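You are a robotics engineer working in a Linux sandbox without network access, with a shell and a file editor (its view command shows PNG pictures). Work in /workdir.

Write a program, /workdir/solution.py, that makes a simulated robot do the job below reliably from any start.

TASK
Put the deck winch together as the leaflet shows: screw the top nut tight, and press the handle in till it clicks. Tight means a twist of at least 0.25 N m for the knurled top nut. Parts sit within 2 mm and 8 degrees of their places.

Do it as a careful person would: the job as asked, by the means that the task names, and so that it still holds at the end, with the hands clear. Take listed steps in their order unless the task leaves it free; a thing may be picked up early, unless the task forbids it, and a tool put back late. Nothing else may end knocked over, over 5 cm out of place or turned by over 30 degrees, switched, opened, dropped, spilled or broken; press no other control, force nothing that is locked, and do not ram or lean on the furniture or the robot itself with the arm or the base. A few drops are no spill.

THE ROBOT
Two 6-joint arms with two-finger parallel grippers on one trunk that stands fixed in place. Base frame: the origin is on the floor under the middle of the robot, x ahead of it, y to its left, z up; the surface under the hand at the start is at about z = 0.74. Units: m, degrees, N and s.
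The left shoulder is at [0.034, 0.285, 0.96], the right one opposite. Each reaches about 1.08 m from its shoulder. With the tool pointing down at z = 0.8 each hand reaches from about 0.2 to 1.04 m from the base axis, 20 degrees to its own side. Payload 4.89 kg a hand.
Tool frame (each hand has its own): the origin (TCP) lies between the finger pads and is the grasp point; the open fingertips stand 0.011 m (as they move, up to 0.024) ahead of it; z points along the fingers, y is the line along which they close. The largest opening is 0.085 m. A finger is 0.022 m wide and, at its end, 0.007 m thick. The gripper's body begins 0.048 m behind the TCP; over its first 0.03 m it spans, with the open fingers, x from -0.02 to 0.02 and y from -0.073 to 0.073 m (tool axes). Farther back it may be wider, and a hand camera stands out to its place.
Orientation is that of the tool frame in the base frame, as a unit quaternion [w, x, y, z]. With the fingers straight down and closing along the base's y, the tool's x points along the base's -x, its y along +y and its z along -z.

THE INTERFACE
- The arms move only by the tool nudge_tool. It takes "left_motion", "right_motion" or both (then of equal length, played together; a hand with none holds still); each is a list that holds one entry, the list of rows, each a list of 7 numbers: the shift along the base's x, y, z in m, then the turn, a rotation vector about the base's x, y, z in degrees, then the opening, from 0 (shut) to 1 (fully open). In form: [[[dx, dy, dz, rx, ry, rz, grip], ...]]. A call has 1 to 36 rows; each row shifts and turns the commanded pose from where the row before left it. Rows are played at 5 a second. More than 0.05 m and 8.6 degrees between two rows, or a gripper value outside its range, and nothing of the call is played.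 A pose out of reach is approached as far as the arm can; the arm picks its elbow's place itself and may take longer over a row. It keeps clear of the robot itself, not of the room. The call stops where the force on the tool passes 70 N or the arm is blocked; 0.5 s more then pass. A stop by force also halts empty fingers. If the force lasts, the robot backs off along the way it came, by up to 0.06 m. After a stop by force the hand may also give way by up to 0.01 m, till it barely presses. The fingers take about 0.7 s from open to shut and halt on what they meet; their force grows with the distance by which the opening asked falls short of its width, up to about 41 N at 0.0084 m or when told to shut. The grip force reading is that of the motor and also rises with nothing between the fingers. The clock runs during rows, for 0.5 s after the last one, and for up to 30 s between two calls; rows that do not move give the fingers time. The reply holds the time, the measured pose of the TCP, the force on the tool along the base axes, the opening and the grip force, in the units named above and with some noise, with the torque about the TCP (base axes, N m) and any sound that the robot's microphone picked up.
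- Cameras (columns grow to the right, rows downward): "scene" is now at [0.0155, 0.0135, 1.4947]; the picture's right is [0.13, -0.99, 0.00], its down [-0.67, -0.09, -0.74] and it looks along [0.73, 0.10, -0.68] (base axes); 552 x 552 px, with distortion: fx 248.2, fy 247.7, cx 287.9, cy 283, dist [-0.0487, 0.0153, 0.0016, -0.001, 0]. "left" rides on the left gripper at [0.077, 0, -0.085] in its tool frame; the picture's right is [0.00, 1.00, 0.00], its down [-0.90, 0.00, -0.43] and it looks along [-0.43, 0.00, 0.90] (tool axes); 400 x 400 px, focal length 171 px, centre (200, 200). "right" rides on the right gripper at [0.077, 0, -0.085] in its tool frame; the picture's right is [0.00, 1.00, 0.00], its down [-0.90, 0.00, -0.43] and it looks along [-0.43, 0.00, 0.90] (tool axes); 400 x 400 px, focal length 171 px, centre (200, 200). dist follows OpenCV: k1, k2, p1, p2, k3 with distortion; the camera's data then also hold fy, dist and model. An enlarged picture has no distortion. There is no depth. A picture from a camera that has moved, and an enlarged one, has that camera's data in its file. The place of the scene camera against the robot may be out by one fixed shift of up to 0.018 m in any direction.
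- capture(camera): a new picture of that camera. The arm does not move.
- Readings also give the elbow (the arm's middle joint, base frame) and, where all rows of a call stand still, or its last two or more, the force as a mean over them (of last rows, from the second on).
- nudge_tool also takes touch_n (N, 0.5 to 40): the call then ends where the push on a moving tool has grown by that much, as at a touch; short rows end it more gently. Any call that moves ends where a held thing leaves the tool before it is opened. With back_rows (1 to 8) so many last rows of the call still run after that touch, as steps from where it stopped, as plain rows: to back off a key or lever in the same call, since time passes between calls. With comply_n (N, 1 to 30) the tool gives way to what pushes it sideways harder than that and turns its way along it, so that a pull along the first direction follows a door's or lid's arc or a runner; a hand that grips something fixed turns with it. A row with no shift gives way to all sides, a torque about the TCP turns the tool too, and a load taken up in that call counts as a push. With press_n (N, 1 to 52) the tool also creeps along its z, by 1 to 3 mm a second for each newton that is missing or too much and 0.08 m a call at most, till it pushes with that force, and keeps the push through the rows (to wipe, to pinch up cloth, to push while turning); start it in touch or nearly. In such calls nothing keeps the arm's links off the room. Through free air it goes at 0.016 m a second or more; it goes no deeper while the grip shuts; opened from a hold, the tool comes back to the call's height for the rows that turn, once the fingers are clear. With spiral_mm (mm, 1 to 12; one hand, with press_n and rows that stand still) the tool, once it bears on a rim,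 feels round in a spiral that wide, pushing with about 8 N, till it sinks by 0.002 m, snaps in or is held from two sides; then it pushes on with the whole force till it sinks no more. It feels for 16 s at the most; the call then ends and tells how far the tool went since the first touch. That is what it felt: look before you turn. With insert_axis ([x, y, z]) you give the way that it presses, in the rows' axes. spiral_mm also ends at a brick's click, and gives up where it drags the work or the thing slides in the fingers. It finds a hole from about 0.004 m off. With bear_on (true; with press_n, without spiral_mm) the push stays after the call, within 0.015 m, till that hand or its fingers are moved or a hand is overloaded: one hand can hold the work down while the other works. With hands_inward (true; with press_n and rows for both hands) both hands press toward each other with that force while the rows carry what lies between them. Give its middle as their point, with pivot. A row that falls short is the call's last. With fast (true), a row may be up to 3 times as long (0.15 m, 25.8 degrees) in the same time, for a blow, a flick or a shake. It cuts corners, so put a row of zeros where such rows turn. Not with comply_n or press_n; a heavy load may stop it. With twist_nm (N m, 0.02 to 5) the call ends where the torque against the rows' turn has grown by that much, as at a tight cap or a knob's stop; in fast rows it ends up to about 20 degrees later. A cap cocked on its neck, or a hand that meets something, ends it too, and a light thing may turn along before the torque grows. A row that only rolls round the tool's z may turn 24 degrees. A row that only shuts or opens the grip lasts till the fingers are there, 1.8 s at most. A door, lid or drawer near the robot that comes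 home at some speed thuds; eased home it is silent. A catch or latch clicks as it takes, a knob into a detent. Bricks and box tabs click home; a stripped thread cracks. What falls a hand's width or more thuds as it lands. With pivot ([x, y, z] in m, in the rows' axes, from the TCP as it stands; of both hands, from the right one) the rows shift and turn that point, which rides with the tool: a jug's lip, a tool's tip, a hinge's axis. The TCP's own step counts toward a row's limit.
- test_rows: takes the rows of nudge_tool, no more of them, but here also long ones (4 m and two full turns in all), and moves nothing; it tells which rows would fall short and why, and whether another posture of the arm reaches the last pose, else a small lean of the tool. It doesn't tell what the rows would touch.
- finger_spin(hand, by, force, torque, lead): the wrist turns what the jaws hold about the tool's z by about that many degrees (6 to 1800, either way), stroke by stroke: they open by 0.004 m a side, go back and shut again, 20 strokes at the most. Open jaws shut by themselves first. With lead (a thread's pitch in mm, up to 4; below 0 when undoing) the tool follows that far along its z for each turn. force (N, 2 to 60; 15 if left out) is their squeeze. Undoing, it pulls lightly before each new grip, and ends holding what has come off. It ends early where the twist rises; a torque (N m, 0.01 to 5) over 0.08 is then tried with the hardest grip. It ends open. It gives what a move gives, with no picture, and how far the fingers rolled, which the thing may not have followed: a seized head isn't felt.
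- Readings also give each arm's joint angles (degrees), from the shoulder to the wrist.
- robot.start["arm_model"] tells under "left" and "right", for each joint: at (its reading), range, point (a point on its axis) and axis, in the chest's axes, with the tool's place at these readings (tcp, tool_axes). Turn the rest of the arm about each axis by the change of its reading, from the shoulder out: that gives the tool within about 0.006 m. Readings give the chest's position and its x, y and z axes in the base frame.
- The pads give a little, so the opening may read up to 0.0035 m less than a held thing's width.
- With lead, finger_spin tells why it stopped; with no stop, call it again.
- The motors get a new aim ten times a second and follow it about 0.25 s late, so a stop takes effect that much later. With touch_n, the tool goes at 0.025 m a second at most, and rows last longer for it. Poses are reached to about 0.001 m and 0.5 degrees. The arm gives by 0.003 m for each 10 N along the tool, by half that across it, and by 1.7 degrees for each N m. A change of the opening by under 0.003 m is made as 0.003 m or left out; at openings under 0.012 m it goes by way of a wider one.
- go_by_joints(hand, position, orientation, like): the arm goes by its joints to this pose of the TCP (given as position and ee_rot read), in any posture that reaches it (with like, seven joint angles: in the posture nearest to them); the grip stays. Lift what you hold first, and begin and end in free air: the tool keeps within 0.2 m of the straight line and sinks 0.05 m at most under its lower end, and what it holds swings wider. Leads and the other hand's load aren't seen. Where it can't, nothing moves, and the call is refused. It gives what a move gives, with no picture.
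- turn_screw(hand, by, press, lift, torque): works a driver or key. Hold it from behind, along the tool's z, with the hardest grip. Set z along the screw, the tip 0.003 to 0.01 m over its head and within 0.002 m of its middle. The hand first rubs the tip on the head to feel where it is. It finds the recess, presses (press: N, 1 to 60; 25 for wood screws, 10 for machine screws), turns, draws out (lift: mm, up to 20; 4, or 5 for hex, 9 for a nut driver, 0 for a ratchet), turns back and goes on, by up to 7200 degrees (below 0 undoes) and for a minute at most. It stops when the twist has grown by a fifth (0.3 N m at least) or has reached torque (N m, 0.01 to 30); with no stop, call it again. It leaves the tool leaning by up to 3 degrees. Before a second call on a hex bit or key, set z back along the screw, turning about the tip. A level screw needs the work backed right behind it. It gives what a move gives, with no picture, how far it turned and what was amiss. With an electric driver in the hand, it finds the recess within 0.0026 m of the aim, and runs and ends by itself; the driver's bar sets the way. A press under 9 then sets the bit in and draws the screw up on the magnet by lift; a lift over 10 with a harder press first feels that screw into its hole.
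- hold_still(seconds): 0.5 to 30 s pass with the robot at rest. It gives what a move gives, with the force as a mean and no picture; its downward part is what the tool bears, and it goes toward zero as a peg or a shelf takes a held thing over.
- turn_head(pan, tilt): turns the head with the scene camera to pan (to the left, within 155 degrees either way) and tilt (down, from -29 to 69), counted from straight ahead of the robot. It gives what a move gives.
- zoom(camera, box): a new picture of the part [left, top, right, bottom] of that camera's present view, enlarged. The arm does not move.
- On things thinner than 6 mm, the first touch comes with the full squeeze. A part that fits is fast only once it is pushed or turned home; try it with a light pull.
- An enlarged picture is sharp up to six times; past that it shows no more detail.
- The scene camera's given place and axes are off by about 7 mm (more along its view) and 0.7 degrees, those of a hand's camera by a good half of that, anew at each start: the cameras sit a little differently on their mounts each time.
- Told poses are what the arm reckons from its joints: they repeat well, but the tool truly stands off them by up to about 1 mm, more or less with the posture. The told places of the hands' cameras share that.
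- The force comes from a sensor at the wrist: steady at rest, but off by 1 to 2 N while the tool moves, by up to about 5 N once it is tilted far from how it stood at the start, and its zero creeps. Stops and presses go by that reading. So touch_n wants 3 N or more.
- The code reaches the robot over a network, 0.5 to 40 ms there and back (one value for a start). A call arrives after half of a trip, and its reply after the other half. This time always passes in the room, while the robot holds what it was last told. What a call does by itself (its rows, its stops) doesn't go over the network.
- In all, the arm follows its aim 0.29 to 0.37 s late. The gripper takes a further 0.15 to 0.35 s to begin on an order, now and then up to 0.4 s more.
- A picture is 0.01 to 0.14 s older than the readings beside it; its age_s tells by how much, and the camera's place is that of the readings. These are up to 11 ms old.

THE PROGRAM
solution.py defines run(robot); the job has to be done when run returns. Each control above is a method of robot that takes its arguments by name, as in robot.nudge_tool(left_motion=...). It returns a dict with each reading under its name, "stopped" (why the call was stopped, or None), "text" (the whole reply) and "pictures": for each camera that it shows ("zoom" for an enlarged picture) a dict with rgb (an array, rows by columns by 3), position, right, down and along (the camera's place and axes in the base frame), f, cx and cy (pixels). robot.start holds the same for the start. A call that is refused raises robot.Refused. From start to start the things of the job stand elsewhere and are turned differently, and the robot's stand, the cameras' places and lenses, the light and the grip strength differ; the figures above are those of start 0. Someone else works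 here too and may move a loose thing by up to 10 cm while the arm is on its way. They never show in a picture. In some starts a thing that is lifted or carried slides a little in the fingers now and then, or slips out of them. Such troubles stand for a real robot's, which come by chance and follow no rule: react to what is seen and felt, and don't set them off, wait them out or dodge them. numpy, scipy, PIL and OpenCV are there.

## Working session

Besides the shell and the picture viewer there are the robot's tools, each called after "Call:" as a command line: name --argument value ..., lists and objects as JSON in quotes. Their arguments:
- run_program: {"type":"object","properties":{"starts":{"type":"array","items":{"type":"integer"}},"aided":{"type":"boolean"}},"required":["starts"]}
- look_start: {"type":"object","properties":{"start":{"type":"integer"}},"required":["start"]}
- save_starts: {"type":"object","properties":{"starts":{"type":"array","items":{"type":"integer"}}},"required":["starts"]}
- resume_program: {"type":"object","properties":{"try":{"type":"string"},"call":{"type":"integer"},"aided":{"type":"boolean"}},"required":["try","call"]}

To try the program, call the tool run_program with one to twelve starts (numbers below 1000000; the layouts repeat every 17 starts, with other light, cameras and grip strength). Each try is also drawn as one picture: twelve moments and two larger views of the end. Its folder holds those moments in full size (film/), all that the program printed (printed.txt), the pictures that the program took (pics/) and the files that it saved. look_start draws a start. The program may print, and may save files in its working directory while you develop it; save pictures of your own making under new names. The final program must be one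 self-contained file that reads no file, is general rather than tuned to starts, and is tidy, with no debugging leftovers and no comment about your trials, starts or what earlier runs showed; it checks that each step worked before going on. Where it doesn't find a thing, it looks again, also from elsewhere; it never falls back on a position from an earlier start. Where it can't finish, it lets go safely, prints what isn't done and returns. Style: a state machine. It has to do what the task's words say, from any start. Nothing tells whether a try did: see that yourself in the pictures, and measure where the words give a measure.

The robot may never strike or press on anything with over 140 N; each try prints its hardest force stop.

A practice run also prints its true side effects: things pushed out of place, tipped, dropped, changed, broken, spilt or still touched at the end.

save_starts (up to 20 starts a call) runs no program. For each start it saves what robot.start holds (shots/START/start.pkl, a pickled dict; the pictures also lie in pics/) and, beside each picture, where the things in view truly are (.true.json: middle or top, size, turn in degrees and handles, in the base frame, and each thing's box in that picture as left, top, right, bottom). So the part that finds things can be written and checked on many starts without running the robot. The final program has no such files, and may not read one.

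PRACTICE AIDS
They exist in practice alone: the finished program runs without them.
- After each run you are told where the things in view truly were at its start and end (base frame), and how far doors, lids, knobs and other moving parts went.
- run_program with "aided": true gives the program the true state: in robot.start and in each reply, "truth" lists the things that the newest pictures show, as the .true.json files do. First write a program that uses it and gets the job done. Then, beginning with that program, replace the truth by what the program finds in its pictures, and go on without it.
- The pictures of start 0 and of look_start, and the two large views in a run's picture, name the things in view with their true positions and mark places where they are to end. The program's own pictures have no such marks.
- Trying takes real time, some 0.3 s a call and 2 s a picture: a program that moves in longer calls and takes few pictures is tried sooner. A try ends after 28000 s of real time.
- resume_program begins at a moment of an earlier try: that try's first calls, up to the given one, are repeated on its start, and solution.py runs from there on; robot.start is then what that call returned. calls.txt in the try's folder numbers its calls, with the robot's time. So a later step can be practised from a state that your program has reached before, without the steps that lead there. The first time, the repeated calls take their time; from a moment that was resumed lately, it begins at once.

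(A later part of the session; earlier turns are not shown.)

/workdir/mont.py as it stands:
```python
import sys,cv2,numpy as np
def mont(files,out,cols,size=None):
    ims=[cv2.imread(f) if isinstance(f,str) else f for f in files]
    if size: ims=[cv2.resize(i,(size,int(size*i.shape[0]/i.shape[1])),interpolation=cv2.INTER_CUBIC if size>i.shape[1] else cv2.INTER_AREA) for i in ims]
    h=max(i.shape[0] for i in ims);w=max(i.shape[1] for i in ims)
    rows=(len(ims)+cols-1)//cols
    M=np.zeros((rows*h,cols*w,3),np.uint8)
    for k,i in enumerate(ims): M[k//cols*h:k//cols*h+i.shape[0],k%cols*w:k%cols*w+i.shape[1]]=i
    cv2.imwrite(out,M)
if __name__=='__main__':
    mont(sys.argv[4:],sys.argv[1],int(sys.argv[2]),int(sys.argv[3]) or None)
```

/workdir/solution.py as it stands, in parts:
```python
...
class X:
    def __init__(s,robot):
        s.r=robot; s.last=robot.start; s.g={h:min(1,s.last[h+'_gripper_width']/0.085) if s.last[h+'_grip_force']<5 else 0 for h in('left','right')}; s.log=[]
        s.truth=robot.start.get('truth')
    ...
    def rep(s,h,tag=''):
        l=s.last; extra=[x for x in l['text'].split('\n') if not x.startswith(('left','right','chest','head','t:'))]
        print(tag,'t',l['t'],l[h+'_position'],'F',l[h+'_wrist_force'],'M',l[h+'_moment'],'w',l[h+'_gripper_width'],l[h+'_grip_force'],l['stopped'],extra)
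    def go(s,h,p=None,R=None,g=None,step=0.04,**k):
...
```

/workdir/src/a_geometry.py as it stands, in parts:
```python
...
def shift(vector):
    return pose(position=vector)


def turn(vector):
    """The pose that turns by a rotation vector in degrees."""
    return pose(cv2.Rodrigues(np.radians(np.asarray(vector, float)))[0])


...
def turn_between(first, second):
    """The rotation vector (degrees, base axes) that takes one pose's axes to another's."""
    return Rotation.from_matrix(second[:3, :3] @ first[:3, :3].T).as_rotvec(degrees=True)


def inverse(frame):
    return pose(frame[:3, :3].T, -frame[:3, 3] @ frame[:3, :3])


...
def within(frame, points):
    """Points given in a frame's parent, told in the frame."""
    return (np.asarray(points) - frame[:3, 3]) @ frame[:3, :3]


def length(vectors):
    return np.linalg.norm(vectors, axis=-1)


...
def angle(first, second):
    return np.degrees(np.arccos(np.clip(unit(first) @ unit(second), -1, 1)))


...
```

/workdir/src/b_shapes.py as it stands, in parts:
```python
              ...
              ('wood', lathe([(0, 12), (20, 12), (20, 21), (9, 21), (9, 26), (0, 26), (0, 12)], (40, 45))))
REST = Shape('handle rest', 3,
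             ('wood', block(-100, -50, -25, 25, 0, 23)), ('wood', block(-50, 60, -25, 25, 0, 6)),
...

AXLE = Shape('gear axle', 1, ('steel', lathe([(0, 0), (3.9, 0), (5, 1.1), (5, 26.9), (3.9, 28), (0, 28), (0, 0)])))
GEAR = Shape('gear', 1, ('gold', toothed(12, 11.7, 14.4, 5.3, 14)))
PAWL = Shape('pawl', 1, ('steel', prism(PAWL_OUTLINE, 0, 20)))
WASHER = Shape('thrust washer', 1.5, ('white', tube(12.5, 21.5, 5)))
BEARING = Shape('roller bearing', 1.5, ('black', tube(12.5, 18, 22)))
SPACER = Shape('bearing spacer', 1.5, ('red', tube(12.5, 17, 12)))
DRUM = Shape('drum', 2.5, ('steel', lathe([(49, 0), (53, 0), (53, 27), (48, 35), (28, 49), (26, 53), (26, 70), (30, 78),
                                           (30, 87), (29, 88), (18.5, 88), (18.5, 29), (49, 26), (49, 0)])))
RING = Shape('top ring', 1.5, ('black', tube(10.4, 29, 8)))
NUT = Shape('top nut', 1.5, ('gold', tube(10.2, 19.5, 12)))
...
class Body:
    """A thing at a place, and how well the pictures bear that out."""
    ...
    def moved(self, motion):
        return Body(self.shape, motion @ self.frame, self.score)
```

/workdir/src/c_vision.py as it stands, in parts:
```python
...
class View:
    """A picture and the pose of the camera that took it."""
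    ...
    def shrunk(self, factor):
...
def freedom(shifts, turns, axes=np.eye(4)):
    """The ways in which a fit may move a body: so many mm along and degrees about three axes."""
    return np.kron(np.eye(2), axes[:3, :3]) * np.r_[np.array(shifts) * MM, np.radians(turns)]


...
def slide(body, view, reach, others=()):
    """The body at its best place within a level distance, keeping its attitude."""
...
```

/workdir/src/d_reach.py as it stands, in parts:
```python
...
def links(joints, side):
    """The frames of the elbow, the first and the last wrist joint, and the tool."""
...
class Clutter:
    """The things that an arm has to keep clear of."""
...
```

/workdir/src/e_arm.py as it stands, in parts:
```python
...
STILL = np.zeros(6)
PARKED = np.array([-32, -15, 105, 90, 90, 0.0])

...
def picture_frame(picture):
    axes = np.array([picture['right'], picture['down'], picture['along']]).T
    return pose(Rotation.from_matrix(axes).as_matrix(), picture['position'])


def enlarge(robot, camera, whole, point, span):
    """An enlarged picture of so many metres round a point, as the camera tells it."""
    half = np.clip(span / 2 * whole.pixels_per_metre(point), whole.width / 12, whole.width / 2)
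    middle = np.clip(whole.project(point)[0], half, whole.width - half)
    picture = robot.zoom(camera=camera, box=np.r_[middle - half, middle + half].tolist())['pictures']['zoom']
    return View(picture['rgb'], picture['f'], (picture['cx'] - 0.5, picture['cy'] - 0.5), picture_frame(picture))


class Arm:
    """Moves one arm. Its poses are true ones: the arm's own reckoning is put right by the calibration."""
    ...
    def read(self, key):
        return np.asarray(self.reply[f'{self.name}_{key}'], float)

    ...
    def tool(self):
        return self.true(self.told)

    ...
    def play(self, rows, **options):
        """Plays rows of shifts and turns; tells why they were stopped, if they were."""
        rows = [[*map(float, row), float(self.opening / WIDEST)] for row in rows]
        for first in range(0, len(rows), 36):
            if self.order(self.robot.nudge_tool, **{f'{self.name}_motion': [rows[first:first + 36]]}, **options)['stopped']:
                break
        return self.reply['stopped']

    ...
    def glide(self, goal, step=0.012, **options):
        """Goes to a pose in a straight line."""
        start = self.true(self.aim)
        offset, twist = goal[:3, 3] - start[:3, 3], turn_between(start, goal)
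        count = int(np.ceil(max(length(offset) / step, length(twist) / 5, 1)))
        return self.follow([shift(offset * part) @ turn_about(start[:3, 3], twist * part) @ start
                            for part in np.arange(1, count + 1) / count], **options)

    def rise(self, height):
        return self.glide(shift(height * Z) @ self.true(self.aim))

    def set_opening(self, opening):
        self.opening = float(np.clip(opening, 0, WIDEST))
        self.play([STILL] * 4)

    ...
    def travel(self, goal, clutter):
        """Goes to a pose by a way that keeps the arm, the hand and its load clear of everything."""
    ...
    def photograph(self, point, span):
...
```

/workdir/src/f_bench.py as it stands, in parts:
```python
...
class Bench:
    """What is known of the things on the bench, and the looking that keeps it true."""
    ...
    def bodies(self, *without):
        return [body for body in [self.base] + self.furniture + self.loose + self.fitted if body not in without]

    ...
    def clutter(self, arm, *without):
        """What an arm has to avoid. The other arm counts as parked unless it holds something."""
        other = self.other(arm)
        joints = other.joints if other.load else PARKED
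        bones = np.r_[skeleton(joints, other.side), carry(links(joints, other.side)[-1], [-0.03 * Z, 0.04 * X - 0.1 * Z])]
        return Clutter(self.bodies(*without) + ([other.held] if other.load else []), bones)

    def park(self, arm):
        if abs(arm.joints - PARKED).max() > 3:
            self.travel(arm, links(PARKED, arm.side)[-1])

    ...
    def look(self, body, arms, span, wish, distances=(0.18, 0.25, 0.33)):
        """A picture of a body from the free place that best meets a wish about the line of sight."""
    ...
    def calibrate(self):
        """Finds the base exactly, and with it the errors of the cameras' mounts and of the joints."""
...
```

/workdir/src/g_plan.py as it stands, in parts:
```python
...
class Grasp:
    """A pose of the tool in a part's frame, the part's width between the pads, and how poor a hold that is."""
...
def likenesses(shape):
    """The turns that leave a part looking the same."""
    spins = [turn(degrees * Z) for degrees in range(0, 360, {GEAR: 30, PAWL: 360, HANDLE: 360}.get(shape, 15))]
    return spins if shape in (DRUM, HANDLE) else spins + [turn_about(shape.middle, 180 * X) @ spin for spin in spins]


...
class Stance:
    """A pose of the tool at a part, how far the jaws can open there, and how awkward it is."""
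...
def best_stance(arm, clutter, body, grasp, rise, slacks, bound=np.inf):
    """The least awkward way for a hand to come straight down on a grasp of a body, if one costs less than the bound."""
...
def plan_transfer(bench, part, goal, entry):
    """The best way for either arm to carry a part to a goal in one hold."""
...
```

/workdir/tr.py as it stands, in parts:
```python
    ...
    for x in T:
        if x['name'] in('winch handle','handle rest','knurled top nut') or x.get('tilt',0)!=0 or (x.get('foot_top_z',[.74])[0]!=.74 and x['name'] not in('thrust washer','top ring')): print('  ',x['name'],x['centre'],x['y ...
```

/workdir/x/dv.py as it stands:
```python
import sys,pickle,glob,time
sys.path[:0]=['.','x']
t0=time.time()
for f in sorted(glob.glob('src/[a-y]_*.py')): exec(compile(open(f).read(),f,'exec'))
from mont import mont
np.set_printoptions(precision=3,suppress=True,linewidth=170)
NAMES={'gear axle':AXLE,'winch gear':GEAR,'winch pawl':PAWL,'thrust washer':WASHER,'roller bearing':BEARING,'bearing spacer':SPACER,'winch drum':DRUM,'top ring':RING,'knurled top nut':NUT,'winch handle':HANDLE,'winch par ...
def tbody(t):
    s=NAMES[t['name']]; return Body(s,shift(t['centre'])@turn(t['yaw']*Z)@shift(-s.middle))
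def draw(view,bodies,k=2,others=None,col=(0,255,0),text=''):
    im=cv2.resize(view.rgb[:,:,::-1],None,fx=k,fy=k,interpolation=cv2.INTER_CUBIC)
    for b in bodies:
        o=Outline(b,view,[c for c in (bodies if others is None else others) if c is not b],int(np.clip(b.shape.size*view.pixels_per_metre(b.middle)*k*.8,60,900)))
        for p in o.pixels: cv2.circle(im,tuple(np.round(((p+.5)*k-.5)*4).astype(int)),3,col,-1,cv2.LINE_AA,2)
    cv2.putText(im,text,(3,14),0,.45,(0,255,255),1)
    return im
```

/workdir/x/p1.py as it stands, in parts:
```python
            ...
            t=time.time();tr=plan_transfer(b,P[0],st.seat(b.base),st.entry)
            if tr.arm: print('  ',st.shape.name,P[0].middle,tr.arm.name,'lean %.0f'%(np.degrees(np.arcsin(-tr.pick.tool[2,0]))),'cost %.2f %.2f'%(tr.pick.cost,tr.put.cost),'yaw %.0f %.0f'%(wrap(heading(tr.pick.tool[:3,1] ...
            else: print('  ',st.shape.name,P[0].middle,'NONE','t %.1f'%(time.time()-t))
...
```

```bash
cd /workdir && sed -i 's/PARKED = np.array(\[-32,/PARKED = np.array([-27,/' src/e_arm.py && cat > x/rec.py <<'E'

import pickle,time
np.set_printoptions(precision=2,suppress=True,linewidth=200)
NAMES={'gear axle':AXLE,'winch gear':GEAR,'winch pawl':PAWL,'thrust washer':WASHER,'roller bearing':BEARING,'bearing spacer':SPACER,'winch drum':DRUM,'top ring':RING,'knurled top nut':NUT,'winch handle':HANDLE,'winch parts board':BOARD,'handle rest':REST,'leaflet':LEAFLET}
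def tbody(t):
    s=NAMES[t['name']]; return Body(s,shift(t['centre'])@turn(t['yaw']*Z)@shift(-s.middle))
class Spy:
    def __init__(s,r): s._r=r; s.start=r.start; s.Refused=r.Refused; s.truth=r.start.get('truth'); s.n=0
    def __getattr__(s,k):
        def f(**a):
            o=getattr(s._r,k)(**a); s.n+=1
            if o.get('truth'): s.truth=o['truth']
            return o
        return f
LOG=[]
def rec(tag,v,*bodies):
    LOG.append(dict(tag=tag,rgb=v.rgb,f=v.focal,c=v.centre,frame=v.frame,screens=v.screens,tint=v.bench_tint,bodies=[(b.shape.name,b.frame,b.score) for b in bodies]))
def save(): pickle.dump(LOG,open('log.pkl','wb'))
def rep(arm,tag,ref=None):
    l=arm.reply; extra=[x for x in l['text'].split('\n') if x and not x.startswith(('left','right','chest','head','t:'))]
    d=arm.tool[:3,3]/MM if ref is None else np.r_[(arm.tool[:3,3]-ref[:3,3])/MM,turn_between(ref,arm.tool)]
    print('  ',arm.robot.n,tag,d,'F',arm.read('wrist_force'),'M',arm.read('moment'),'w %.1f'%(arm.width/MM),arm.read('grip_force'),l['stopped'] or '',extra or '')
def diff(a,b): return np.r_[(a.middle-b.middle)/MM,turn_between(b.frame,a.frame)]
E
cat > x/e6.py <<'E'
def run(robot):
    try: go(Spy(robot))
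    finally: save()
def go(robot):
    t0=time.time()
    b=Bench(robot); T={}
    for arm in b.arms: arm.travel(links(PARKED,arm.side)[-1],Clutter([],[9*Z]))
    p=robot.start['pictures']['scene']; whole=View(p['rgb'],p['f'],(p['cx'],p['cy']),picture_frame(p))
    def add():
        for t in robot.truth: T[(t['name'],tuple(t['centre']))]=t
        b.loose=[tbody(t) for t in T.values() if NAMES.get(t['name']) in GRASPS]
        b.furniture=[tbody(t) for t in T.values() if NAMES.get(t['name']) in (LEAFLET,BOARD,REST)]
    add(); enlarge(robot,'scene',whole,np.array([.78,0,.78]),1.3); add()
    w=[t for t in T.values() if t['name']=='thrust washer'][0]['centre']
    b.base=Body(BASE,shift([w[0]-.068,w[1]-.267,.74]))
    ph=Arm.photograph
    def ph2(s,*a):
        v=ph(s,*a); add(); return v
    Arm.photograph=ph2
    print(b.calibrate(),time.time()-t0); Arm.photograph=ph
    for st in STEPS[:12]:
        seat=st.seat(b.base)
        P=[(plan_transfer(b,p,seat,st.entry),p) for p in b.loose if p.shape is st.shape]
        if not P: print(st.shape.name,'missing'); continue
        tr,p=min(P,key=lambda o:o[0].cost)
        if not tr.arm: print(st.shape.name,'no plan'); continue
        arm=tr.arm; print(st.shape.name,arm.name,'lean %.0f'%np.degrees(np.arcsin(-tr.pick.tool[2,0])),'call',robot.n,'%.0f'%(time.time()-t0))
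        size=p.shape.size
        v1=b.look(p,[arm],size+.04,lambda s,t:angle(s,-Z)/40)
        q=fit(slide(p,v1.shrunk(2),.012),[v1],ON_THE_LEVEL,b.bodies(p)); rec('over',v1,q); print('   over',diff(q,p),'%.2f'%q.score)
        cl=b.clutter(arm,p); pick=best_stance(arm,cl,q,tr.grasp,2*HOVER,(.016,.01,.006))
        arm.set_opening(pick.opening); b.go(arm,shift(2*HOVER*Z)@pick.tool)
        v2=arm.photograph(q.middle,size+.02); r=fit(q,[v2],ON_THE_LEVEL,b.bodies(p)); rec('hover',v2,r); print('   hover',diff(r,q),'%.2f'%r.score)
        r=fit(q,[v1,v2],ANY_WAY,b.bodies(p)); print('   both free',diff(r,q),'%.2f'%r.score)
        r=fit(q,[v1,v2],ON_THE_LEVEL,b.bodies(p))
        goal=r.frame@inverse(q.frame)@pick.tool
        arm.glide(goal,.004,touch_n=8); rep(arm,'down',goal)
        arm.set_opening(max(0,tr.grasp.width-.009)); arm.play([STILL]*3); rep(arm,'shut',goal)
        r=r.moved(shift(-arm.tool[:3,1]*within(arm.tool,r.middle)[1]))
        v=arm.photograph(r.middle,size+.015); s=fit(r,[v],ON_THE_LEVEL,b.bodies(p)); rec('shut',v,s); print('   gripped',diff(s.moved(inverse(arm.tool)),r.moved(inverse(arm.tool))),'%.2f'%s.score)
        arm.load=r.moved(inverse(arm.tool)); b.loose.remove(p)
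        arm.rise(2*HOVER); rep(arm,'up',goal)
        put=best_stance(arm,cl,seat,Grasp(inverse(arm.load.frame),tr.grasp.width,0),st.entry+HOVER,(.007,))
        if put.tool is None:
            print('   no put'); put=min((Stance(seat.frame@k@inverse(arm.load.frame),tr.put.opening) for k in likenesses(st.shape)),key=lambda o:length(turn_between(o.tool,tr.put.tool)))
        b.go(arm,shift((st.entry+HOVER)*Z)@put.tool)
        arm.glide(shift((st.entry+.004)*Z)@put.tool,.005); rep(arm,'above',put.tool)
        h=arm.held; v=arm.photograph(h.middle-.005*Z,size+.025); s=fit(h,[v],ON_THE_LEVEL,b.bodies()); rec('held',v,s,b.base); print('   held',diff(s.moved(inverse(arm.tool)),arm.load),'%.2f'%s.score)
        stop=arm.glide(shift((st.entry-.004)*Z)@put.tool,.001,touch_n=4); rep(arm,'enter',put.tool)
        if not stop:
            stop=arm.glide(shift(-.003*Z)@put.tool,.0015,touch_n=4); rep(arm,'seat',put.tool)
        if arm.tool[2,3]-put.tool[2,3]>.0015:
            arm.play([STILL]*4,press_n=10,spiral_mm=2,insert_axis=[0,0,-1]); rep(arm,'spiral',put.tool)
        arm.play([STILL]*6,press_n=12,insert_axis=[0,0,-1]); rep(arm,'press',put.tool)
        arm.set_opening(put.opening); arm.load=None; rep(arm,'open',put.tool)
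        arm.rise(st.entry+HOVER); b.fitted.append(seat)
        v=arm.photograph(seat.middle,size+.03); s=fit(seat,[v],freedom((0,0,20),(0,0,20)),b.bodies(seat)); rec('done',v,s,b.base); print('   done',diff(s,seat),'%.2f'%s.score)
        print('   truth',[(np.round(np.array(t['centre'])-b.base.frame[:3,3],4)/MM,t['yaw'],t['tilt'],t['foot_top_z']) for t in robot.truth if NAMES.get(t['name']) is st.shape and length(t['centre']-seat.middle)<.05])
    for arm in b.arms: b.park(arm)
E
cat src/[a-g]_*.py x/rec.py x/e6.py > solution.py && python -c "import solution"
```

```text
(no output)
```

Call:
run_program --starts '[2,4,6]' --aided true

```text
start 2: the program crashed; ended at 80 s after 38 calls; force stops 0; side effects: winch pin0 is still touched; picture: runs/009_start2/film.png
truly, at the start (base frame, m): gear axle middle [0.63, -0.009, 0.754], turned -99.0 degrees; winch gear middle [0.883, 0.059, 0.747], turned -122.0 degrees; winch pawl middle [0.643, -0.082, 0.75], turned 149.0 degrees; roller bearing middle [0.944, 0.014, 0.751], turned 18.0 degrees; gear axle middle [0.662, 0.382, 0.754], turned 44.0 degrees; winch gear middle [0.701, 0.474, 0.747], turned 148.0 degrees; roller bearing middle [0.559, -0.043, 0.751], turned -35.0 degrees; thrust washer middle [0.808, 0.267, 0.763], turned -90.0 degrees; bearing spacer middle [0.73, -0.174, 0.746], turned -32.0 degrees; winch drum middle [0.696, -0.287, 0.784], turned 92.0 degrees; top ring middle [0.805, 0.175, 0.765], turned -90.0 degrees; knurled top nut middle [0.606, 0.077, 0.746], turned -49.0 degrees; winch handle middle [0.804, -0.347, 0.797], turned -92.0 degrees; winch parts board middle [0.76, 0.215, 0.753], turned -90.0 degrees; leaflet middle [0.941, 0.36, 0.873], turned 90.0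 degrees
truly, at the end (base frame, m): gear axle middle [0.63, -0.009, 0.804], turned -99.0 degrees; winch gear middle [0.883, 0.059, 0.747], turned -122.0 degrees; winch pawl middle [0.643, -0.082, 0.75], turned 149.0 degrees; roller bearing middle [0.944, 0.014, 0.751], turned 18.0 degrees; gear axle middle [0.662, 0.382, 0.754], turned 44.0 degrees; winch gear middle [0.701, 0.474, 0.747], turned 148.0 degrees; winch pawl middle [0.869, 0.005, 0.75], turned 35.0 degrees; roller bearing middle [0.559, -0.043, 0.751], turned -35.0 degrees; thrust washer middle [0.808, 0.267, 0.763], turned -90.0 degrees; bearing spacer middle [0.73, -0.174, 0.746], turned -32.0 degrees; winch drum middle [0.696, -0.287, 0.784], turned 92.0 degrees; top ring middle [0.805, 0.175, 0.765], turned -90.0 degrees; knurled top nut middle [0.606, 0.077, 0.746], turned -49.0 degrees; winch handle middle [0.804, -0.347, 0.797], turned -92.0 degrees; winch parts board middle [0.76, 0.215, 0.753], turned -90.0 degrees; handle rest middle [0.804, -0.345, 0.754], turned -92.0 degrees
truly, parts that move: anchor down button slides from 0 (shut) to 3 (open) mm: -0 at the start, -0 to -0 on the way, -0 at the end
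cal 41 41 0.2004360315816103 [ 3.54 -0.07  0.05  0.32 -2.69  3.44 -4.95 -0.12 -0.23 -0.08  0.04  0.04 -0.08 -0.03  0.01  3.26 -2.44 -0.66 -0.08  0.04 -0.19 -0.09 -0.02  0.04 -0.01 -0.06] [ 0.74 -0.    0.74] 0.16013942150380941
True 51.609214067459106
gear axle right lean -10 call 28 54
   over [ 0.91 -0.62  0.    0.    0.    2.06] 0.94
   hover [-0.5   0.23  0.    0.    0.   -1.03] 0.76
   both free [-0.23  0.33 -0.83  1.11  0.46 15.66] 0.78
   34 down [ 0.39  0.05  0.62 -0.11  0.25 -0.2 ] F [-1.1  0.1  0.8] M [-0.01 -0.15  0.04] w 25.5 0.1  
   36 shut [ 0.39  0.15  0.72 -0.06  0.27  0.38] F [-0.9  0.1  1.2] M [ 0.   -0.13  0.04] w 9.9 38.1  
   gripped [ 0.39 -0.06  0.07  1.55  0.01 -8.55] 0.70
   38 up [ 0.1  -0.05 51.   -0.06  0.27  0.38] F [-0.9  0.4  0. ] M [-0.04 -0.1   0.04] w 9.9 37.7  
Traceback (most recent call last):
  File "solution.py", line 991, in run
    try: go(Spy(robot))
         ~~^^^^^^^^^^^^
  File "solution.py", line 1035, in go
    b.go(arm,shift((st.entry+HOVER)*Z)@put.tool)
    ~~~~^^^^^^^^^^^^^^^^^^^^^^^^^^^^^^^^^^^^^^^^
  File "solution.py", line 805, in go
    self.travel(arm, goal)
    ~~~~~~~~~~~^^^^^^^^^^^
  File "solution.py", line 800, in travel
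    raise Trouble(f'there is no clear way for the {arm.name} arm')
<run_path>.Trouble: there is no clear way for the right arm

start 4: the program ran to its end; ended at 568 s after 233 calls; force stops 0; side effects: none; picture: runs/009_start4/film.png
truly, at the start (base frame, m): winch gear middle [0.681, 0.133, 0.747], turned 78.0 degrees; winch pawl middle [0.653, 0.022, 0.75], turned 69.0 degrees; roller bearing middle [0.748, -0.084, 0.751], turned -160.0 degrees; gear axle middle [0.61, 0.187, 0.754], turned -148.0 degrees; winch gear middle [0.623, 0.248, 0.747], turned -79.0 degrees; winch pawl middle [0.657, -0.23, 0.75], turned 39.0 degrees; roller bearing middle [1.037, 0.032, 0.751], turned -71.0 degrees; thrust washer middle [0.908, 0.267, 0.763], turned -90.0 degrees; bearing spacer middle [0.804, -0.331, 0.746], turned -100.0 degrees; winch drum middle [0.808, -0.22, 0.784], turned -93.0 degrees; top ring middle [0.905, 0.175, 0.765], turned -90.0 degrees; knurled top nut middle [0.809, 0.081, 0.757], turned -60.0 degrees; winch handle middle [0.925, -0.312, 0.797], turned -90.0 degrees
truly, at the end (base frame, m): winch gear middle [0.841, -0.032, 0.781], turned 111.0 degrees; winch pawl middle [0.807, 0.004, 0.774], turned 90.0 degrees; roller bearing middle [0.84, 0.0, 0.806], turned -151.0 degrees; winch gear middle [0.84, 0.032, 0.781], turned -158.0 degrees; winch pawl middle [0.657, -0.23, 0.75], turned 39.0 degrees; roller bearing middle [0.84, 0.0, 0.84], turned -46.0 degrees; thrust washer middle [0.84, 0.0, 0.792], turned -121.0 degrees; bearing spacer middle [0.84, 0.0, 0.823], turned -87.0 degrees; winch drum middle [0.84, 0.001, 0.809], turned -83.0 degrees; top ring middle [0.84, 0.0, 0.857], turned -116.0 degrees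; knurled top nut middle [0.809, 0.081, 0.757], turned -60.0 degrees; winch handle middle [0.925, -0.312, 0.797], turned -90.0 degrees
   held [ 0.3   0.2  -0.05 -0.95  0.01 -5.45] 0.83
   206 enter [  0.42   0.43 105.75   0.24   0.21  -0.16] F [ 0.   0.1 -3.2] M [-0.03  0.    0.  ] w 59.2 48.8  
   208 seat [ 0.38  0.72  0.95  0.03  0.07 -0.18] F [-0.3  0.2 -1.5] M [-0.06 -0.04 -0.02] w 59.2 49.0 stopped in row 36 (right hand): the force on the tool changed by as much as was asked; the commanded pose now lies on the row's line, as far along as the tool got ["stopped in row 36 (right hand): the force on the tool changed by as much as was asked; the commanded pose now lies on the row's line, as far along as the tool got"]
   209 press [ 0.38  0.82  0.95  0.03 -0.05 -0.07] F [-2.2 -0.7  8.2] M [-0.11  0.04 -0.03] w 59.2 49.4  
   210 open [ 0.38  0.72  0.95  0.02  0.07 -0.07] F [-0.4 -0.1  0.4] M [ 0.01 -0.07 -0.02] w 67.7 0.0  
   done [0.   0.   2.01 0.   0.   3.34] 0.81
   truth [(array([-0.2,  0.1, 69. ]), -83.0, 0, [0.765, 0.853])]
top ring left lean 10 call 212 632
   over [ 0.13  0.97  0.    0.    0.   -0.57] 1.08
   hover [-0.02 -0.15  0.    0.    0.    6.58] 0.85
   both free [ 0.13 -0.09 -0.47  0.28  0.56  2.95] 0.96
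   219 down [-0.57  0.12 -0.84  0.1   0.26 -0.29] F [-2.2 -0.8  1.2] M [ 0.1  -0.28  0.03] w 74.4 0.1  
   221 shut [-0.57  0.12 -0.64 -0.06  0.24  0.15] F [-1.9 -0.5  1.3] M [ 0.04 -0.24  0.03] w 57.0 49.1  
   gripped [ 0.01 -0.16 -0.   -0.26 -0.   -1.5 ] 0.69
   223 up [-0.3   0.22 49.46 -0.06  0.24  0.15] F [-2.1 -0.3  0.2] M [ 0.04 -0.29  0.01] w 57.0 48.7  
   225 above [ 0.64  0.26 25.89 -0.1  -0.14 -0.16] F [-0.9 -0.2  1.3] M [ 0.04 -0.1   0.04] w 57.0 48.5  
   held [-0.11 -0.29  0.02  1.11  0.01  6.38] 0.54
   227 enter [ 0.44  0.16 17.99 -0.1  -0.14 -0.16] F [-1.2  0.   0.7] M [ 0.01 -0.14  0.04] w 57.0 48.4  
   228 seat [ 0.45  0.26  1.39 -0.21 -0.13 -0.17] F [-1.8 -0.6  1.6] M [ 0.09 -0.19  0.04] w 57.0 49.4 stopped in row 14 (left hand): the force on the tool changed by as much as was asked; the commanded pose now lies on the row's line, as far along as the tool got ["stopped in row 14 (left hand): the force on the tool changed by as much as was asked; the commanded pose now lies on the row's line, as far along as the tool got"]
   229 press [ 0.55  0.26  1.39 -0.34 -0.23 -0.18] F [-2.8  0.5 11. ] M [ 0.01 -0.09  0.03] w 57.0 48.6  
   230 open [ 0.45  0.36  1.39 -0.35 -0.23 -0.06] F [-1.4 -0.7  0.8] M [ 0.1  -0.17  0.05] w 65.5 0.1  
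   done [ 0.    0.    1.17  0.    0.   -2.35] 0.69
   truth [(array([ -0.2,  -0.9, 117. ]), -116.0, 1, [0.853, 0.862])]

start 6: the program crashed; ended at 120 s after 58 calls; force stops 0; side effects: winch pin1 is still touched; picture: runs/009_start6/film.png
truly, at the start (base frame, m): winch gear middle [0.883, 0.43, 0.747], turned -72.0 degrees; winch pawl middle [0.937, 0.089, 0.75], turned -123.0 degrees; roller bearing middle [0.9, -0.07, 0.751], turned 84.0 degrees; winch gear middle [0.771, 0.5, 0.747], turned 1.0 degrees; winch pawl middle [0.76, -0.345, 0.75], turned -99.0 degrees; roller bearing middle [0.681, 0.053, 0.751], turned -16.0 degrees; thrust washer middle [0.881, 0.321, 0.763], turned -94.0 degrees; bearing spacer middle [0.993, 0.07, 0.746], turned -36.0 degrees; winch drum middle [0.747, -0.211, 0.784], turned 56.0 degrees; top ring middle [0.872, 0.229, 0.765], turned -94.0 degrees; knurled top nut middle [0.71, -0.01, 0.746], turned 176.0 degrees; winch handle middle [0.88, -0.291, 0.797], turned -93.0 degrees; handle rest middle [0.881, -0.289, 0.754], turned -93.0 degrees; anchor down button middle [0.58, -0.696, 0.778], slid to -0.0 (shut 0.0, open 0.003)
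truly, at the end (base frame, m): roller bearing middle [0.9, -0.07, 0.751], turned 84.0 degrees; gear axle middle [0.65, 0.324, 0.804], turned -140.0 degrees; winch gear middle [0.771, 0.5, 0.747], turned 1.0 degrees; winch pawl middle [0.76, -0.345, 0.75], turned -99.0 degrees; roller bearing middle [0.681, 0.053, 0.751], turned -16.0 degrees; thrust washer middle [0.881, 0.321, 0.763], turned -94.0 degrees; bearing spacer middle [0.993, 0.07, 0.746], turned -36.0 degrees; winch drum middle [0.747, -0.211, 0.784], turned 56.0 degrees; top ring middle [0.872, 0.229, 0.765], turned -94.0 degrees; knurled top nut middle [0.71, -0.01, 0.746], turned 176.0 degrees; winch handle middle [0.88, -0.291, 0.797], turned -93.0 degrees; winch parts board middle [0.83, 0.272, 0.753], turned -94.0 degrees; leaflet middle [1.041, 0.41, 0.873], turned 90.0 degrees; anchor down button middle [0.58, -0.696, 0.778], slid to -0.0 (shut 0.0, open 0.003)
truly, parts that move: anchor down button slides from 0 (shut) to 3 (open) mm: -0 at the start, -0 to -0 on the way, -0 at the end
 F [ 0.6 -0.7  0.6] M [0.11 0.06 0.02] w 10.0 40.5  
   gripped [ 0.15  0.06 -0.03  1.8  -0.03 10.17] 0.55
   39 up [-0.01 -0.59 50.45  0.12 -0.08 -0.3 ] F [ 0.4  0.6 -0.2] M [-0.09  0.03 -0.04] w 10.0 40.7  
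   41 above [-0.49 -0.09 14.25  0.1   0.26  0.17] F [0.3 0.5 0.1] M [-0.07  0.    0.01] w 10.0 40.5  
   held [ 0.13  0.12 -0.02  3.38  0.04 19.36] 0.25
   43 enter [-0.29 -0.09  5.65  0.1   0.26  0.17] F [ 0.6 -0.4  0.5] M [ 0.08  0.01 -0.01] w 10.0 41.0  
   44 seat [-0.19 -0.09 -0.15  0.1  -0.23  0.05] F [-0.7  0.   0.9] M [-0.01 -0.12  0.02] w 10.0 40.2 stopped in row 7 (left hand): the force on the tool changed by as much as was asked; the commanded pose now lies on the row's line, as far along as the tool got ["stopped in row 7 (left hand): the force on the tool changed by as much as was asked; the commanded pose now lies on the row's line, as far along as the tool got"]
   45 press [ 0.11 -0.09 -0.25  0.02 -0.31  0.05] F [-3.3  0.9 11.1] M [-0.02  0.06  0.02] w 10.0 40.5  
   46 open [ 0.01 -0.09 -0.25  0.1  -0.23  0.05] F [-0.4 -0.3  0.2] M [ 0.04 -0.09  0.01] w 17.6 0.2  
   done [ 0.    0.   -0.23  0.    0.    6.09] 0.69
   truth [(array([-0.3, 32.1, 38. ]), -65.0, 0, [0.764, 0.792])]
gear axle left lean -10 call 48 96
   over [0.38 0.44 0.   0.   0.   1.6 ] 0.99
   hover [ 0.23 -0.06  0.    0.    0.    4.28] 0.83
   both free [ 0.03 -0.06  0.68 -0.13 -0.23 -2.43] 0.90
   54 down [ 0.32  0.24  0.63 -0.04 -0.15 -0.01] F [0.1 1.2 0.1] M [-0.2  -0.02  0.04] w 26.4 0.0  
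   56 shut [ 0.32  0.24  0.63 -0.04 -0.15 -0.01] F [0.1 1.2 0.1] M [-0.18 -0.02  0.04] w 10.0 40.2  
   gripped [-0.04 -0.02 -0.01 -3.32  0.01 19.12] 0.62
   58 up [ 0.14  0.14 50.55 -0.04 -0.15 -0.01] F [-0.5  1.4 -0.4] M [-0.2  -0.1   0.02] w 10.0 40.0  
Traceback (most recent call last):
  File "solution.py", line 991, in run
    try: go(Spy(robot))
         ~~^^^^^^^^^^^^
  File "solution.py", line 1035, in go
    b.go(arm,shift((st.entry+HOVER)*Z)@put.tool)
    ~~~~^^^^^^^^^^^^^^^^^^^^^^^^^^^^^^^^^^^^^^^^
  File "solution.py", line 805, in go
    self.travel(arm, goal)
    ~~~~~~~~~~~^^^^^^^^^^^
  File "solution.py", line 800, in travel
    raise Trouble(f'there is no clear way for the {arm.name} arm')
<run_path>.Trouble: there is no clear way for the left arm
```

```bash
cd /workdir; sed -E 's/stopped in row [0-9]+ \([a-z]+ hand\): the force on the tool changed by as much as was asked; the commanded pose now lies on the row.s line, as far along as the tool got/TOUCH/g' runs/009_start4/printed.txt | grep -v -E ' (up|down|open|above) |both free' | cut -c1-330; head -2 runs/009_start6/printed.txt
```

```text
cal 44 44 0.1794405345026871 [ 2.93  1.92 -0.    0.39  0.3  -4.1  -2.09 -0.14  0.09 -0.47 -0.04 -0.04  0.02  0.05  0.03  1.91 -2.45 -1.1   0.12  0.06  0.05  0.04  0.02  0.    0.08 -0.04] [0.84 0.   0.74] 0.04971748410747166
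True 53.69899559020996
gear axle left lean 10 call 28 56
   over [-0.1   0.22  0.    0.    0.   -4.55] 1.00
   hover [0.11 0.26 0.   0.   0.   2.53] 0.89
   37 shut [0.39 0.31 0.74 0.27 0.21 0.13] F [-1.   0.9  0.3] M [-0.14 -0.14  0.01] w 10.0 49.4  
   gripped [-0.11 -0.07  0.02  2.1  -0.05 12.24] 0.64
   held [-0.17 -0.09  0.03  0.03 -0.    0.18] 0.25
   43 enter [-0.43 -0.18  6.1  -0.15 -0.17 -0.03] F [0.5 0.4 0. ] M [ 0.01 -0.11  0.03] w 10.0 50.2  
   44 seat [-0.02 -0.28  0.1  -0.31 -0.17 -0.03] F [-0.8 -0.6  0.6] M [ 0.08 -0.1   0.01] w 10.0 49.6 TOUCH ["TOUCH"]
   45 press [ 0.08 -0.28 -0.   -0.31 -0.17 -0.03] F [-2.9  0.5 11.1] M [0.09 0.07 0.02] w 10.0 49.8  
   done [ 0.   -0.    0.52  0.    0.    9.89] 0.56
   truth [(array([-0.2, 31.1, 38. ]), 134.0, 0, [0.764, 0.792])]
gear axle no plan
gear left lean 10 call 48 101
   over [0.32 0.62 0.   0.   0.   9.15] 1.07
   hover [-0.18  0.11  0.    0.    0.    0.14] 0.92
   56 shut [ 0.36 -0.3   1.24  0.04  0.17 -0.16] F [-1.1  0.   0.3] M [ 0.   -0.15  0.02] w 28.1 48.7  
   gripped [-0.32 -0.12  0.06 -0.02  0.   -0.11] 0.87
   held [-0.32 -0.12  0.06 -0.02  0.   -0.1 ] 0.88
   62 enter [ 0.13  0.29 13.7  -0.19 -0.32 -0.06] F [-0.4 -0.6  0.7] M [ 0.1  -0.02  0.03] w 28.1 49.2  
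   63 seat [ 0.44 -0.02  0.   -0.16  0.09 -0.1 ] F [-0.7 -0.7  1.3] M [ 0.11 -0.07  0.03] w 28.1 49.7 TOUCH ["TOUCH"]
   64 press [ 0.44 -0.12  0.   -0.11 -0.24 -0.16] F [-3.7  0.2 11.6] M [ 0.14 -0.09  0.05] w 28.1 48.9  
   done [0.   0.   0.78 0.   0.   0.58] 0.86
   truth [(array([-0.2, 31.1, 41. ]), -158.0, 0, [0.774, 0.788])]
gear right lean 10 call 67 142
   over [0.31 1.12 0.   0.   0.   9.06] 1.06
   hover [ 0.11  0.31  0.    0.    0.   -0.18] 0.86
   76 shut [ 0.98 -0.04 -0.4   0.03  0.24  0.4 ] F [-0.4  0.   0.7] M [-0.01 -0.05  0.  ] w 26.6 48.7  
   gripped [ 0.09  0.04 -0.02  0.01 -0.    0.04] 0.84
   held [ 0.1   0.07 -0.02  0.02  0.    0.08] 0.81
   82 enter [ 0.23 -0.22 13.67  0.27  0.11  0.03] F [-0.1 -0.4 -0.1] M [ 0.02 -0.02  0.  ] w 26.6 48.9  
   83 seat [ 0.13 -0.22  0.17 -0.1  -0.17  0.  ] F [-0.5 -0.2  1. ] M [ 0.01 -0.03 -0.01] w 26.6 48.8 TOUCH ["TOUCH"]
   84 press [ 0.52 -0.12  0.17 -0.03 -0.26 -0.01] F [-3.7 -1.2 12.4] M [-0.06 -0.02 -0.03] w 26.6 48.9  
   done [ 0.   -0.   -0.1   0.    0.    2.66] 0.56
   truth [(array([  0.8, -32.9,  41. ]), 111.0, 0, [0.774, 0.788])]
pawl no plan
pawl left lean 10 call 87 195
   over [0.31 0.88 0.   0.   0.   0.09] 1.02
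   hover [ 0.19 -0.09  0.    0.    0.   -0.53] 0.97
   96 shut [ 0.2  -0.47  1.03  0.01 -0.12 -0.16] F [-1.1 -0.2  1.3] M [ 0.01 -0.13  0.02] w 17.8 42.0  
   gripped [-0.39 -0.17  0.07  0.11 -0.    0.63] 0.73
   held [-0.38 -0.15  0.07  0.08 -0.    0.45] 0.55
   102 enter [ 0.04  0.4   4.47 -0.08  0.16  0.49] F [-1.7 -0.8  0.3] M [ 0.11 -0.24  0.05] w 17.8 41.3  
   103 seat [ 0.54  0.1  -0.23 -0.03  0.27 -0.08] F [-1.7 -0.5  1.3] M [ 0.05 -0.21  0.03] w 17.8 42.2 TOUCH ["TOUCH"]
   104 press [ 0.64  0.   -0.22 -0.03  0.05 -0.08] F [-4.8  1.  11.2] M [ 0.11 -0.22  0.03] w 17.8 41.6  
   done [0.   0.   0.6  0.   0.   2.31] 0.57
   truth [(array([-33.2,   3.1,  34. ]), 90.0, 0, [0.764, 0.784])]
thrust washer left lean 38 call 107 238
   over [-0.26  0.76  0.    0.    0.   11.41] 1.08
   hover [ 0.79 -0.14  0.    0.    0.   -1.52] 0.73
   115 shut [-0.19 -0.    0.51  0.33 -0.03  0.13] F [-1.7 -1.3  2.4] M [0.15 0.   0.2 ] w 41.4 48.5  
   gripped [-2.36 -0.22  1.84  2.01 -0.02  2.58] 0.63
   held [-2.59 -0.21  2.02 -2.23  0.01 -2.86] 0.67
   121 enter [ 0.43  0.41 81.97 -0.15  0.2  -0.11] F [-1.8 -0.6  1.6] M [ 0.13 -0.08  0.17] w 41.4 48.5  
   123 seat [ 0.67  0.3   1.38 -0.15  0.2  -0.11] F [-1.7 -1.   2.1] M [ 0.18 -0.08  0.19] w 41.4 48.2 TOUCH ["TOUCH"]
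   124 press [ 0.56  0.4   1.28 -0.19 -0.18 -0.08] F [-2.5  0.5 11.3] M [ 0.09 -0.07  0.19] w 41.4 48.5  
   done [ 0.   -0.    2.4   0.    0.    1.85] 0.70
   truth [(array([-0.2, -0.9, 52. ]), -123.0, 0, [0.79, 0.795])]
roller bearing right lean 0 call 127 297
   over [ 0.13  0.97  0.    0.    0.   10.92] 0.81
   hover [-0.3  -0.39  0.    0.    0.   -7.42] 0.61
   136 shut [ 0.25 -0.56  0.1   0.04  0.19 -0.1 ] F [ 0.  -0.3  0.8] M [ 0.06 -0.02  0.  ] w 34.8 48.6  
   gripped [ 0.32  0.11  0.    0.03  0.01 -8.76] 0.52
   held [ 0.38  0.07  0.   -0.02 -0.01  5.73] 0.71
   142 enter [ 0.01  0.37 76.45  0.01 -0.    0.04] F [-0.1 -0.5  0.1] M [ 0.08 -0.03  0.  ] w 34.8 48.6  
   144 seat [ 0.08  0.16  1.55  0.01 -0.    0.04] F [0.1 0.1 1.2] M [-0.03 -0.03  0.  ] w 34.8 48.5 TOUCH ["TOUCH"]
   145 spiral [-0.52 -0.04  1.75  0.09 -0.57 -0.43] F [0.3 0.5 0.8] M [-0.01 -0.06 -0.01] w 34.8 48.7 stopped in row 4 (right hand): it sank and bears again, or is held from two sides; the commanded pose is now the measured one ['the right tool went since the first touch: [-0.0007, -0.0006, -0.0001]', 'stopped in row 4 (right ha
   146 press [-0.42  0.06  1.65  0.22 -0.67 -0.43] F [-1.8  0.1 10. ] M [-0.09  0.04  0.01] w 34.8 49.4  
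   done [ 0.    0.    1.57  0.    0.   -0.12] 0.57
   truth [(array([-0.2, -0.9, 66. ]), -151.0, 0, [0.795, 0.817])]
bearing spacer right lean 0 call 149 374
   over [0.58 0.32 0.   0.   0.   7.24] 1.09
   hover [-0.08  0.15  0.    0.    0.   -0.67] 0.94
   157 shut [-0.06 -0.4   0.41  0.26 -0.05 -0.21] F [-0.2  0.1  0.9] M [-0.02 -0.04 -0.01] w 33.3 48.7  
   gripped [ 0.39  0.12  0.    0.02 -0.07 14.81] 0.79
   held [ 0.39  0.11 -0.    0.05 -0.07 15.79] 0.78
   163 enter [ 0.33  0.09 54.74  0.03 -0.13  0.27] F [ 0.  -0.4  0.6] M [ 0.06 -0.03 -0.01] w 33.3 48.8  
   165 seat [ 0.21 -0.12  1.94  0.03 -0.13  0.27] F [-0.2 -0.5  1.5] M [ 0.08 -0.05  0.01] w 33.3 48.5 TOUCH ["TOUCH"]
   166 spiral [-0.29 -0.42  1.84  0.13 -0.93  0.27] F [0.6 0.3 1.2] M [ 0.03 -0.07 -0.02] w 33.3 48.3 stopped in row 4 (right hand): it sank and bears again, or is held from two sides; the commanded pose is now the measured one ['the right tool went since the first touch: [-0.0008, -0.0003, -0.0001]', 'stopped in row 4 (right ha
   167 press [-0.09 -0.42  1.85  0.15 -1.04  0.27] F [-1.8 -1.3 12.5] M [0.11 0.07 0.  ] w 33.3 48.8  
   done [ 0.   -0.    0.73  0.    0.   -2.07] 0.90
   truth [(array([-0.2, -0.9, 83. ]), -87.0, 0, [0.817, 0.829])]
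roller bearing left lean 46 call 170 457
   over [ 0.55  0.82  0.    0.    0.   -8.01] 0.49
   hover [-0.12  0.27  0.    0.    0.   -6.28] 0.34
   179 shut [-1.07  0.43  0.07 -0.13 -0.38 -0.08] F [-2.3 -0.6  2.4] M [ 0.17 -0.04  0.24] w 35.9 49.0  
   gripped [-1.15 -0.11  1.21  1.35 -0.    1.29] 0.55
   held [-1.23 -0.1   1.29 -0.34  0.   -0.32] 0.48
   185 enter [ 0.53 -0.08 43.07 -0.09  0.14 -0.15] F [-2.2 -1.1  1.4] M [ 0.11 -0.02  0.23] w 35.9 48.9  
   186 seat [ 0.24  0.41  1.68 -0.12 -0.11 -0.15] F [-2.4 -0.2  2.6] M [ 0.06 -0.01  0.16] w 35.9 49.2 TOUCH ["TOUCH"]
   187 spiral [-0.96  0.51  1.48 -0.51 -1.1  -0.14] F [-1.5 -1.   3.2] M [0.13 0.05 0.21] w 35.9 49.0 stopped in row 4 (left hand): it sank and bears again, or is held from two sides; the commanded pose is now the measured one ['the left tool went since the first touch: [-0.0009, 0.0002, -0.0002]', 'stopped in row 4 (left hand):
   188 press [-1.06  0.51  1.38 -0.56 -1.45 -0.14] F [-2.4 -0.1 11.3] M [0.11 0.05 0.16] w 35.9 49.1  
   done [ 0.   -0.   -0.91  0.    0.   -7.63] 0.21
   truth [(array([-0.2, -0.9, 66. ]), -151.0, 0, [0.795, 0.817]), (array([ -0.2,  -0.9, 100. ]), -46.0, 0, [0.829, 0.851])]
drum right lean 10 call 191 542
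   over [ 0.13  0.62  0.    0.    0.   -5.98] 0.82
   hover [ 0.06 -0.08  0.    0.    0.   -1.23] 0.88
   200 shut [-0.05 -0.53  0.83 -0.15 -0.05  0.16] F [-0.1  0.4 -0.1] M [-0.06 -0.08  0.02] w 59.2 48.6  
   gripped [ 0.16  0.21 -0.03 -0.05 -0.   -0.3 ] 0.84
   held [ 0.3   0.2  -0.05 -0.95  0.01 -5.45] 0.83
   206 enter [  0.42   0.43 105.75   0.24   0.21  -0.16] F [ 0.   0.1 -3.2] M [-0.03  0.    0.  ] w 59.2 48.8  
   208 seat [ 0.38  0.72  0.95  0.03  0.07 -0.18] F [-0.3  0.2 -1.5] M [-0.06 -0.04 -0.02] w 59.2 49.0 TOUCH ["TOUCH"]
   209 press [ 0.38  0.82  0.95  0.03 -0.05 -0.07] F [-2.2 -0.7  8.2] M [-0.11  0.04 -0.03] w 59.2 49.4  
   done [0.   0.   2.01 0.   0.   3.34] 0.81
   truth [(array([-0.2,  0.1, 69. ]), -83.0, 0, [0.765, 0.853])]
top ring left lean 10 call 212 632
   over [ 0.13  0.97  0.    0.    0.   -0.57] 1.08
   hover [-0.02 -0.15  0.    0.    0.    6.58] 0.85
   221 shut [-0.57  0.12 -0.64 -0.06  0.24  0.15] F [-1.9 -0.5  1.3] M [ 0.04 -0.24  0.03] w 57.0 49.1  
   gripped [ 0.01 -0.16 -0.   -0.26 -0.   -1.5 ] 0.69
   held [-0.11 -0.29  0.02  1.11  0.01  6.38] 0.54
   227 enter [ 0.44  0.16 17.99 -0.1  -0.14 -0.16] F [-1.2  0.   0.7] M [ 0.01 -0.14  0.04] w 57.0 48.4  
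   228 seat [ 0.45  0.26  1.39 -0.21 -0.13 -0.17] F [-1.8 -0.6  1.6] M [ 0.09 -0.19  0.04] w 57.0 49.4 TOUCH ["TOUCH"]
   229 press [ 0.55  0.26  1.39 -0.34 -0.23 -0.18] F [-2.8  0.5 11. ] M [ 0.01 -0.09  0.03] w 57.0 48.6  
   done [ 0.    0.    1.17  0.    0.   -2.35] 0.69
   truth [(array([ -0.2,  -0.9, 117. ]), -116.0, 1, [0.853, 0.862])]
cal 40 40 0.19712022035906362 [ 4.7  -2.14  0.02  0.11  2.46 -4.31 -8.87 -0.   -0.26 -0.24 -0.02  0.04 -0.05  0.02 -0.01  4.12  0.63 -3.09  0.62 -0.19 -0.49 -0.01  0.06 -0.12 -0.04 -0.01] [0.84 0.05 0.74] -0.10187680094263887
True 51.042502641677856
```

View /workdir/runs/009_start4/film.png

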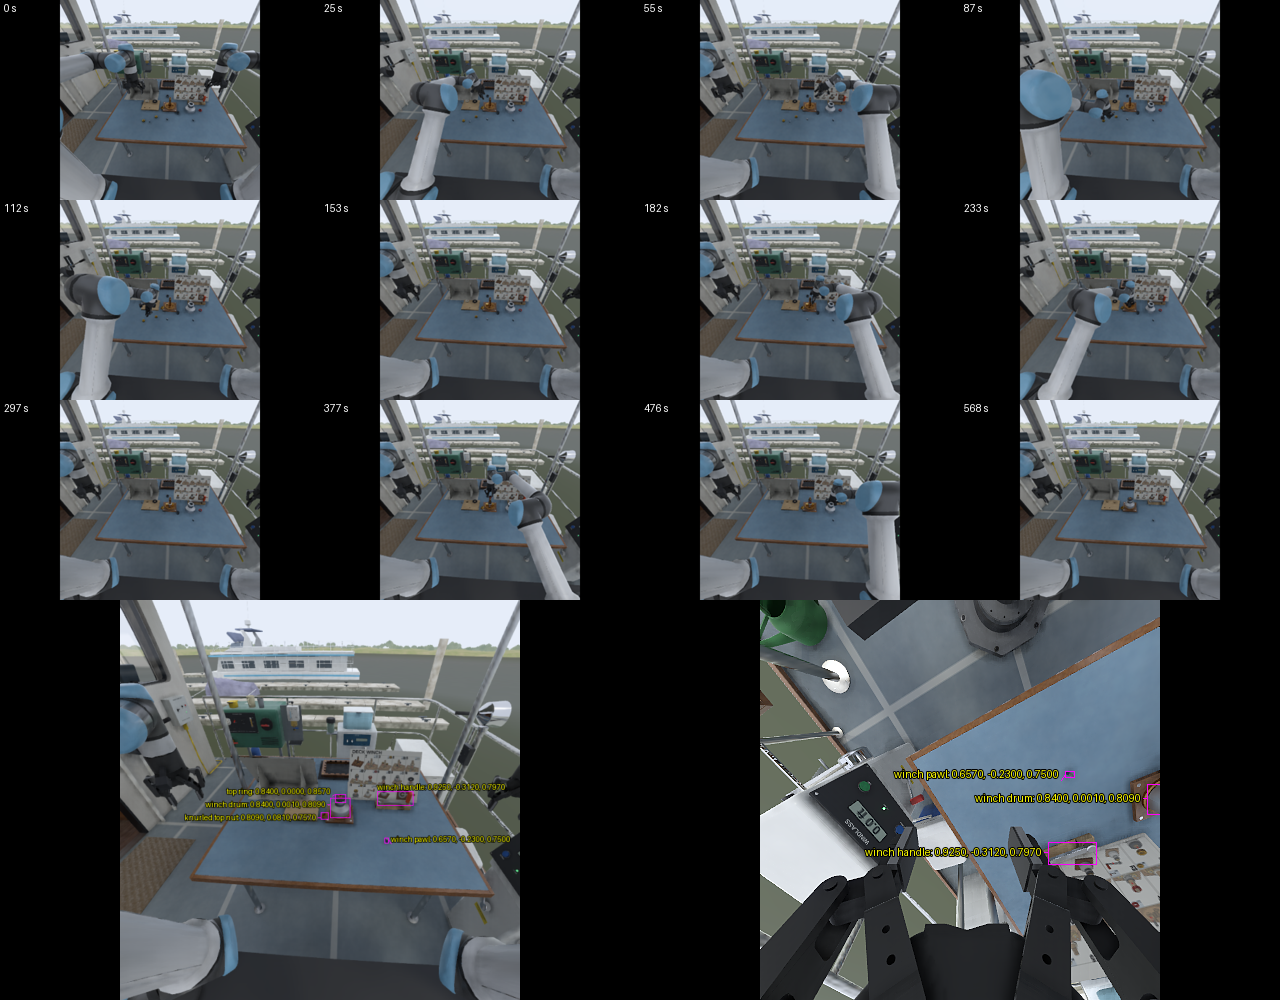

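```bash
cd /workdir
cat > x/lv.py <<'E'
exec(open('/workdir/x/dv.py').read())
import re
SH={s.name:s for s in list(NAMES.values())+[BASE,PLATE]}
def lview(l):
    rgb=l['rgb'] if l['rgb'].ndim==3 else cv2.imdecode(l['rgb'],1)
    v=View(rgb,l['f'],l['c'],l['frame'],l['screens']); v.bench_tint=l['tint']; return v,[Body(SH[n],f,s) for n,f,s in l['bodies']]
if __name__=='__main__':
    L=pickle.load(open(f'runs/{sys.argv[1]}/log.pkl','rb'))
    I=[i for i,l in enumerate(L) if re.search(sys.argv[2],l['tag'])]
    if len(sys.argv)>5: I=[i for i in I if int(sys.argv[5])<=i<int(sys.argv[6])]
    ims=[]
    for i in I:
        v,B=lview(L[i]); k=int(sys.argv[4])/v.width
        ims.append(draw(v,B[:1],k,others=B,text=f"{i} {L[i]['tag']} "+(f"{B[0].score:.2f}" if B else '')))
    mont(ims,'v/a.png',int(sys.argv[3]))
E
python x/lv.py 009_start4 'hover|shut|held|done' 8 240
```

```text
(no output)
```

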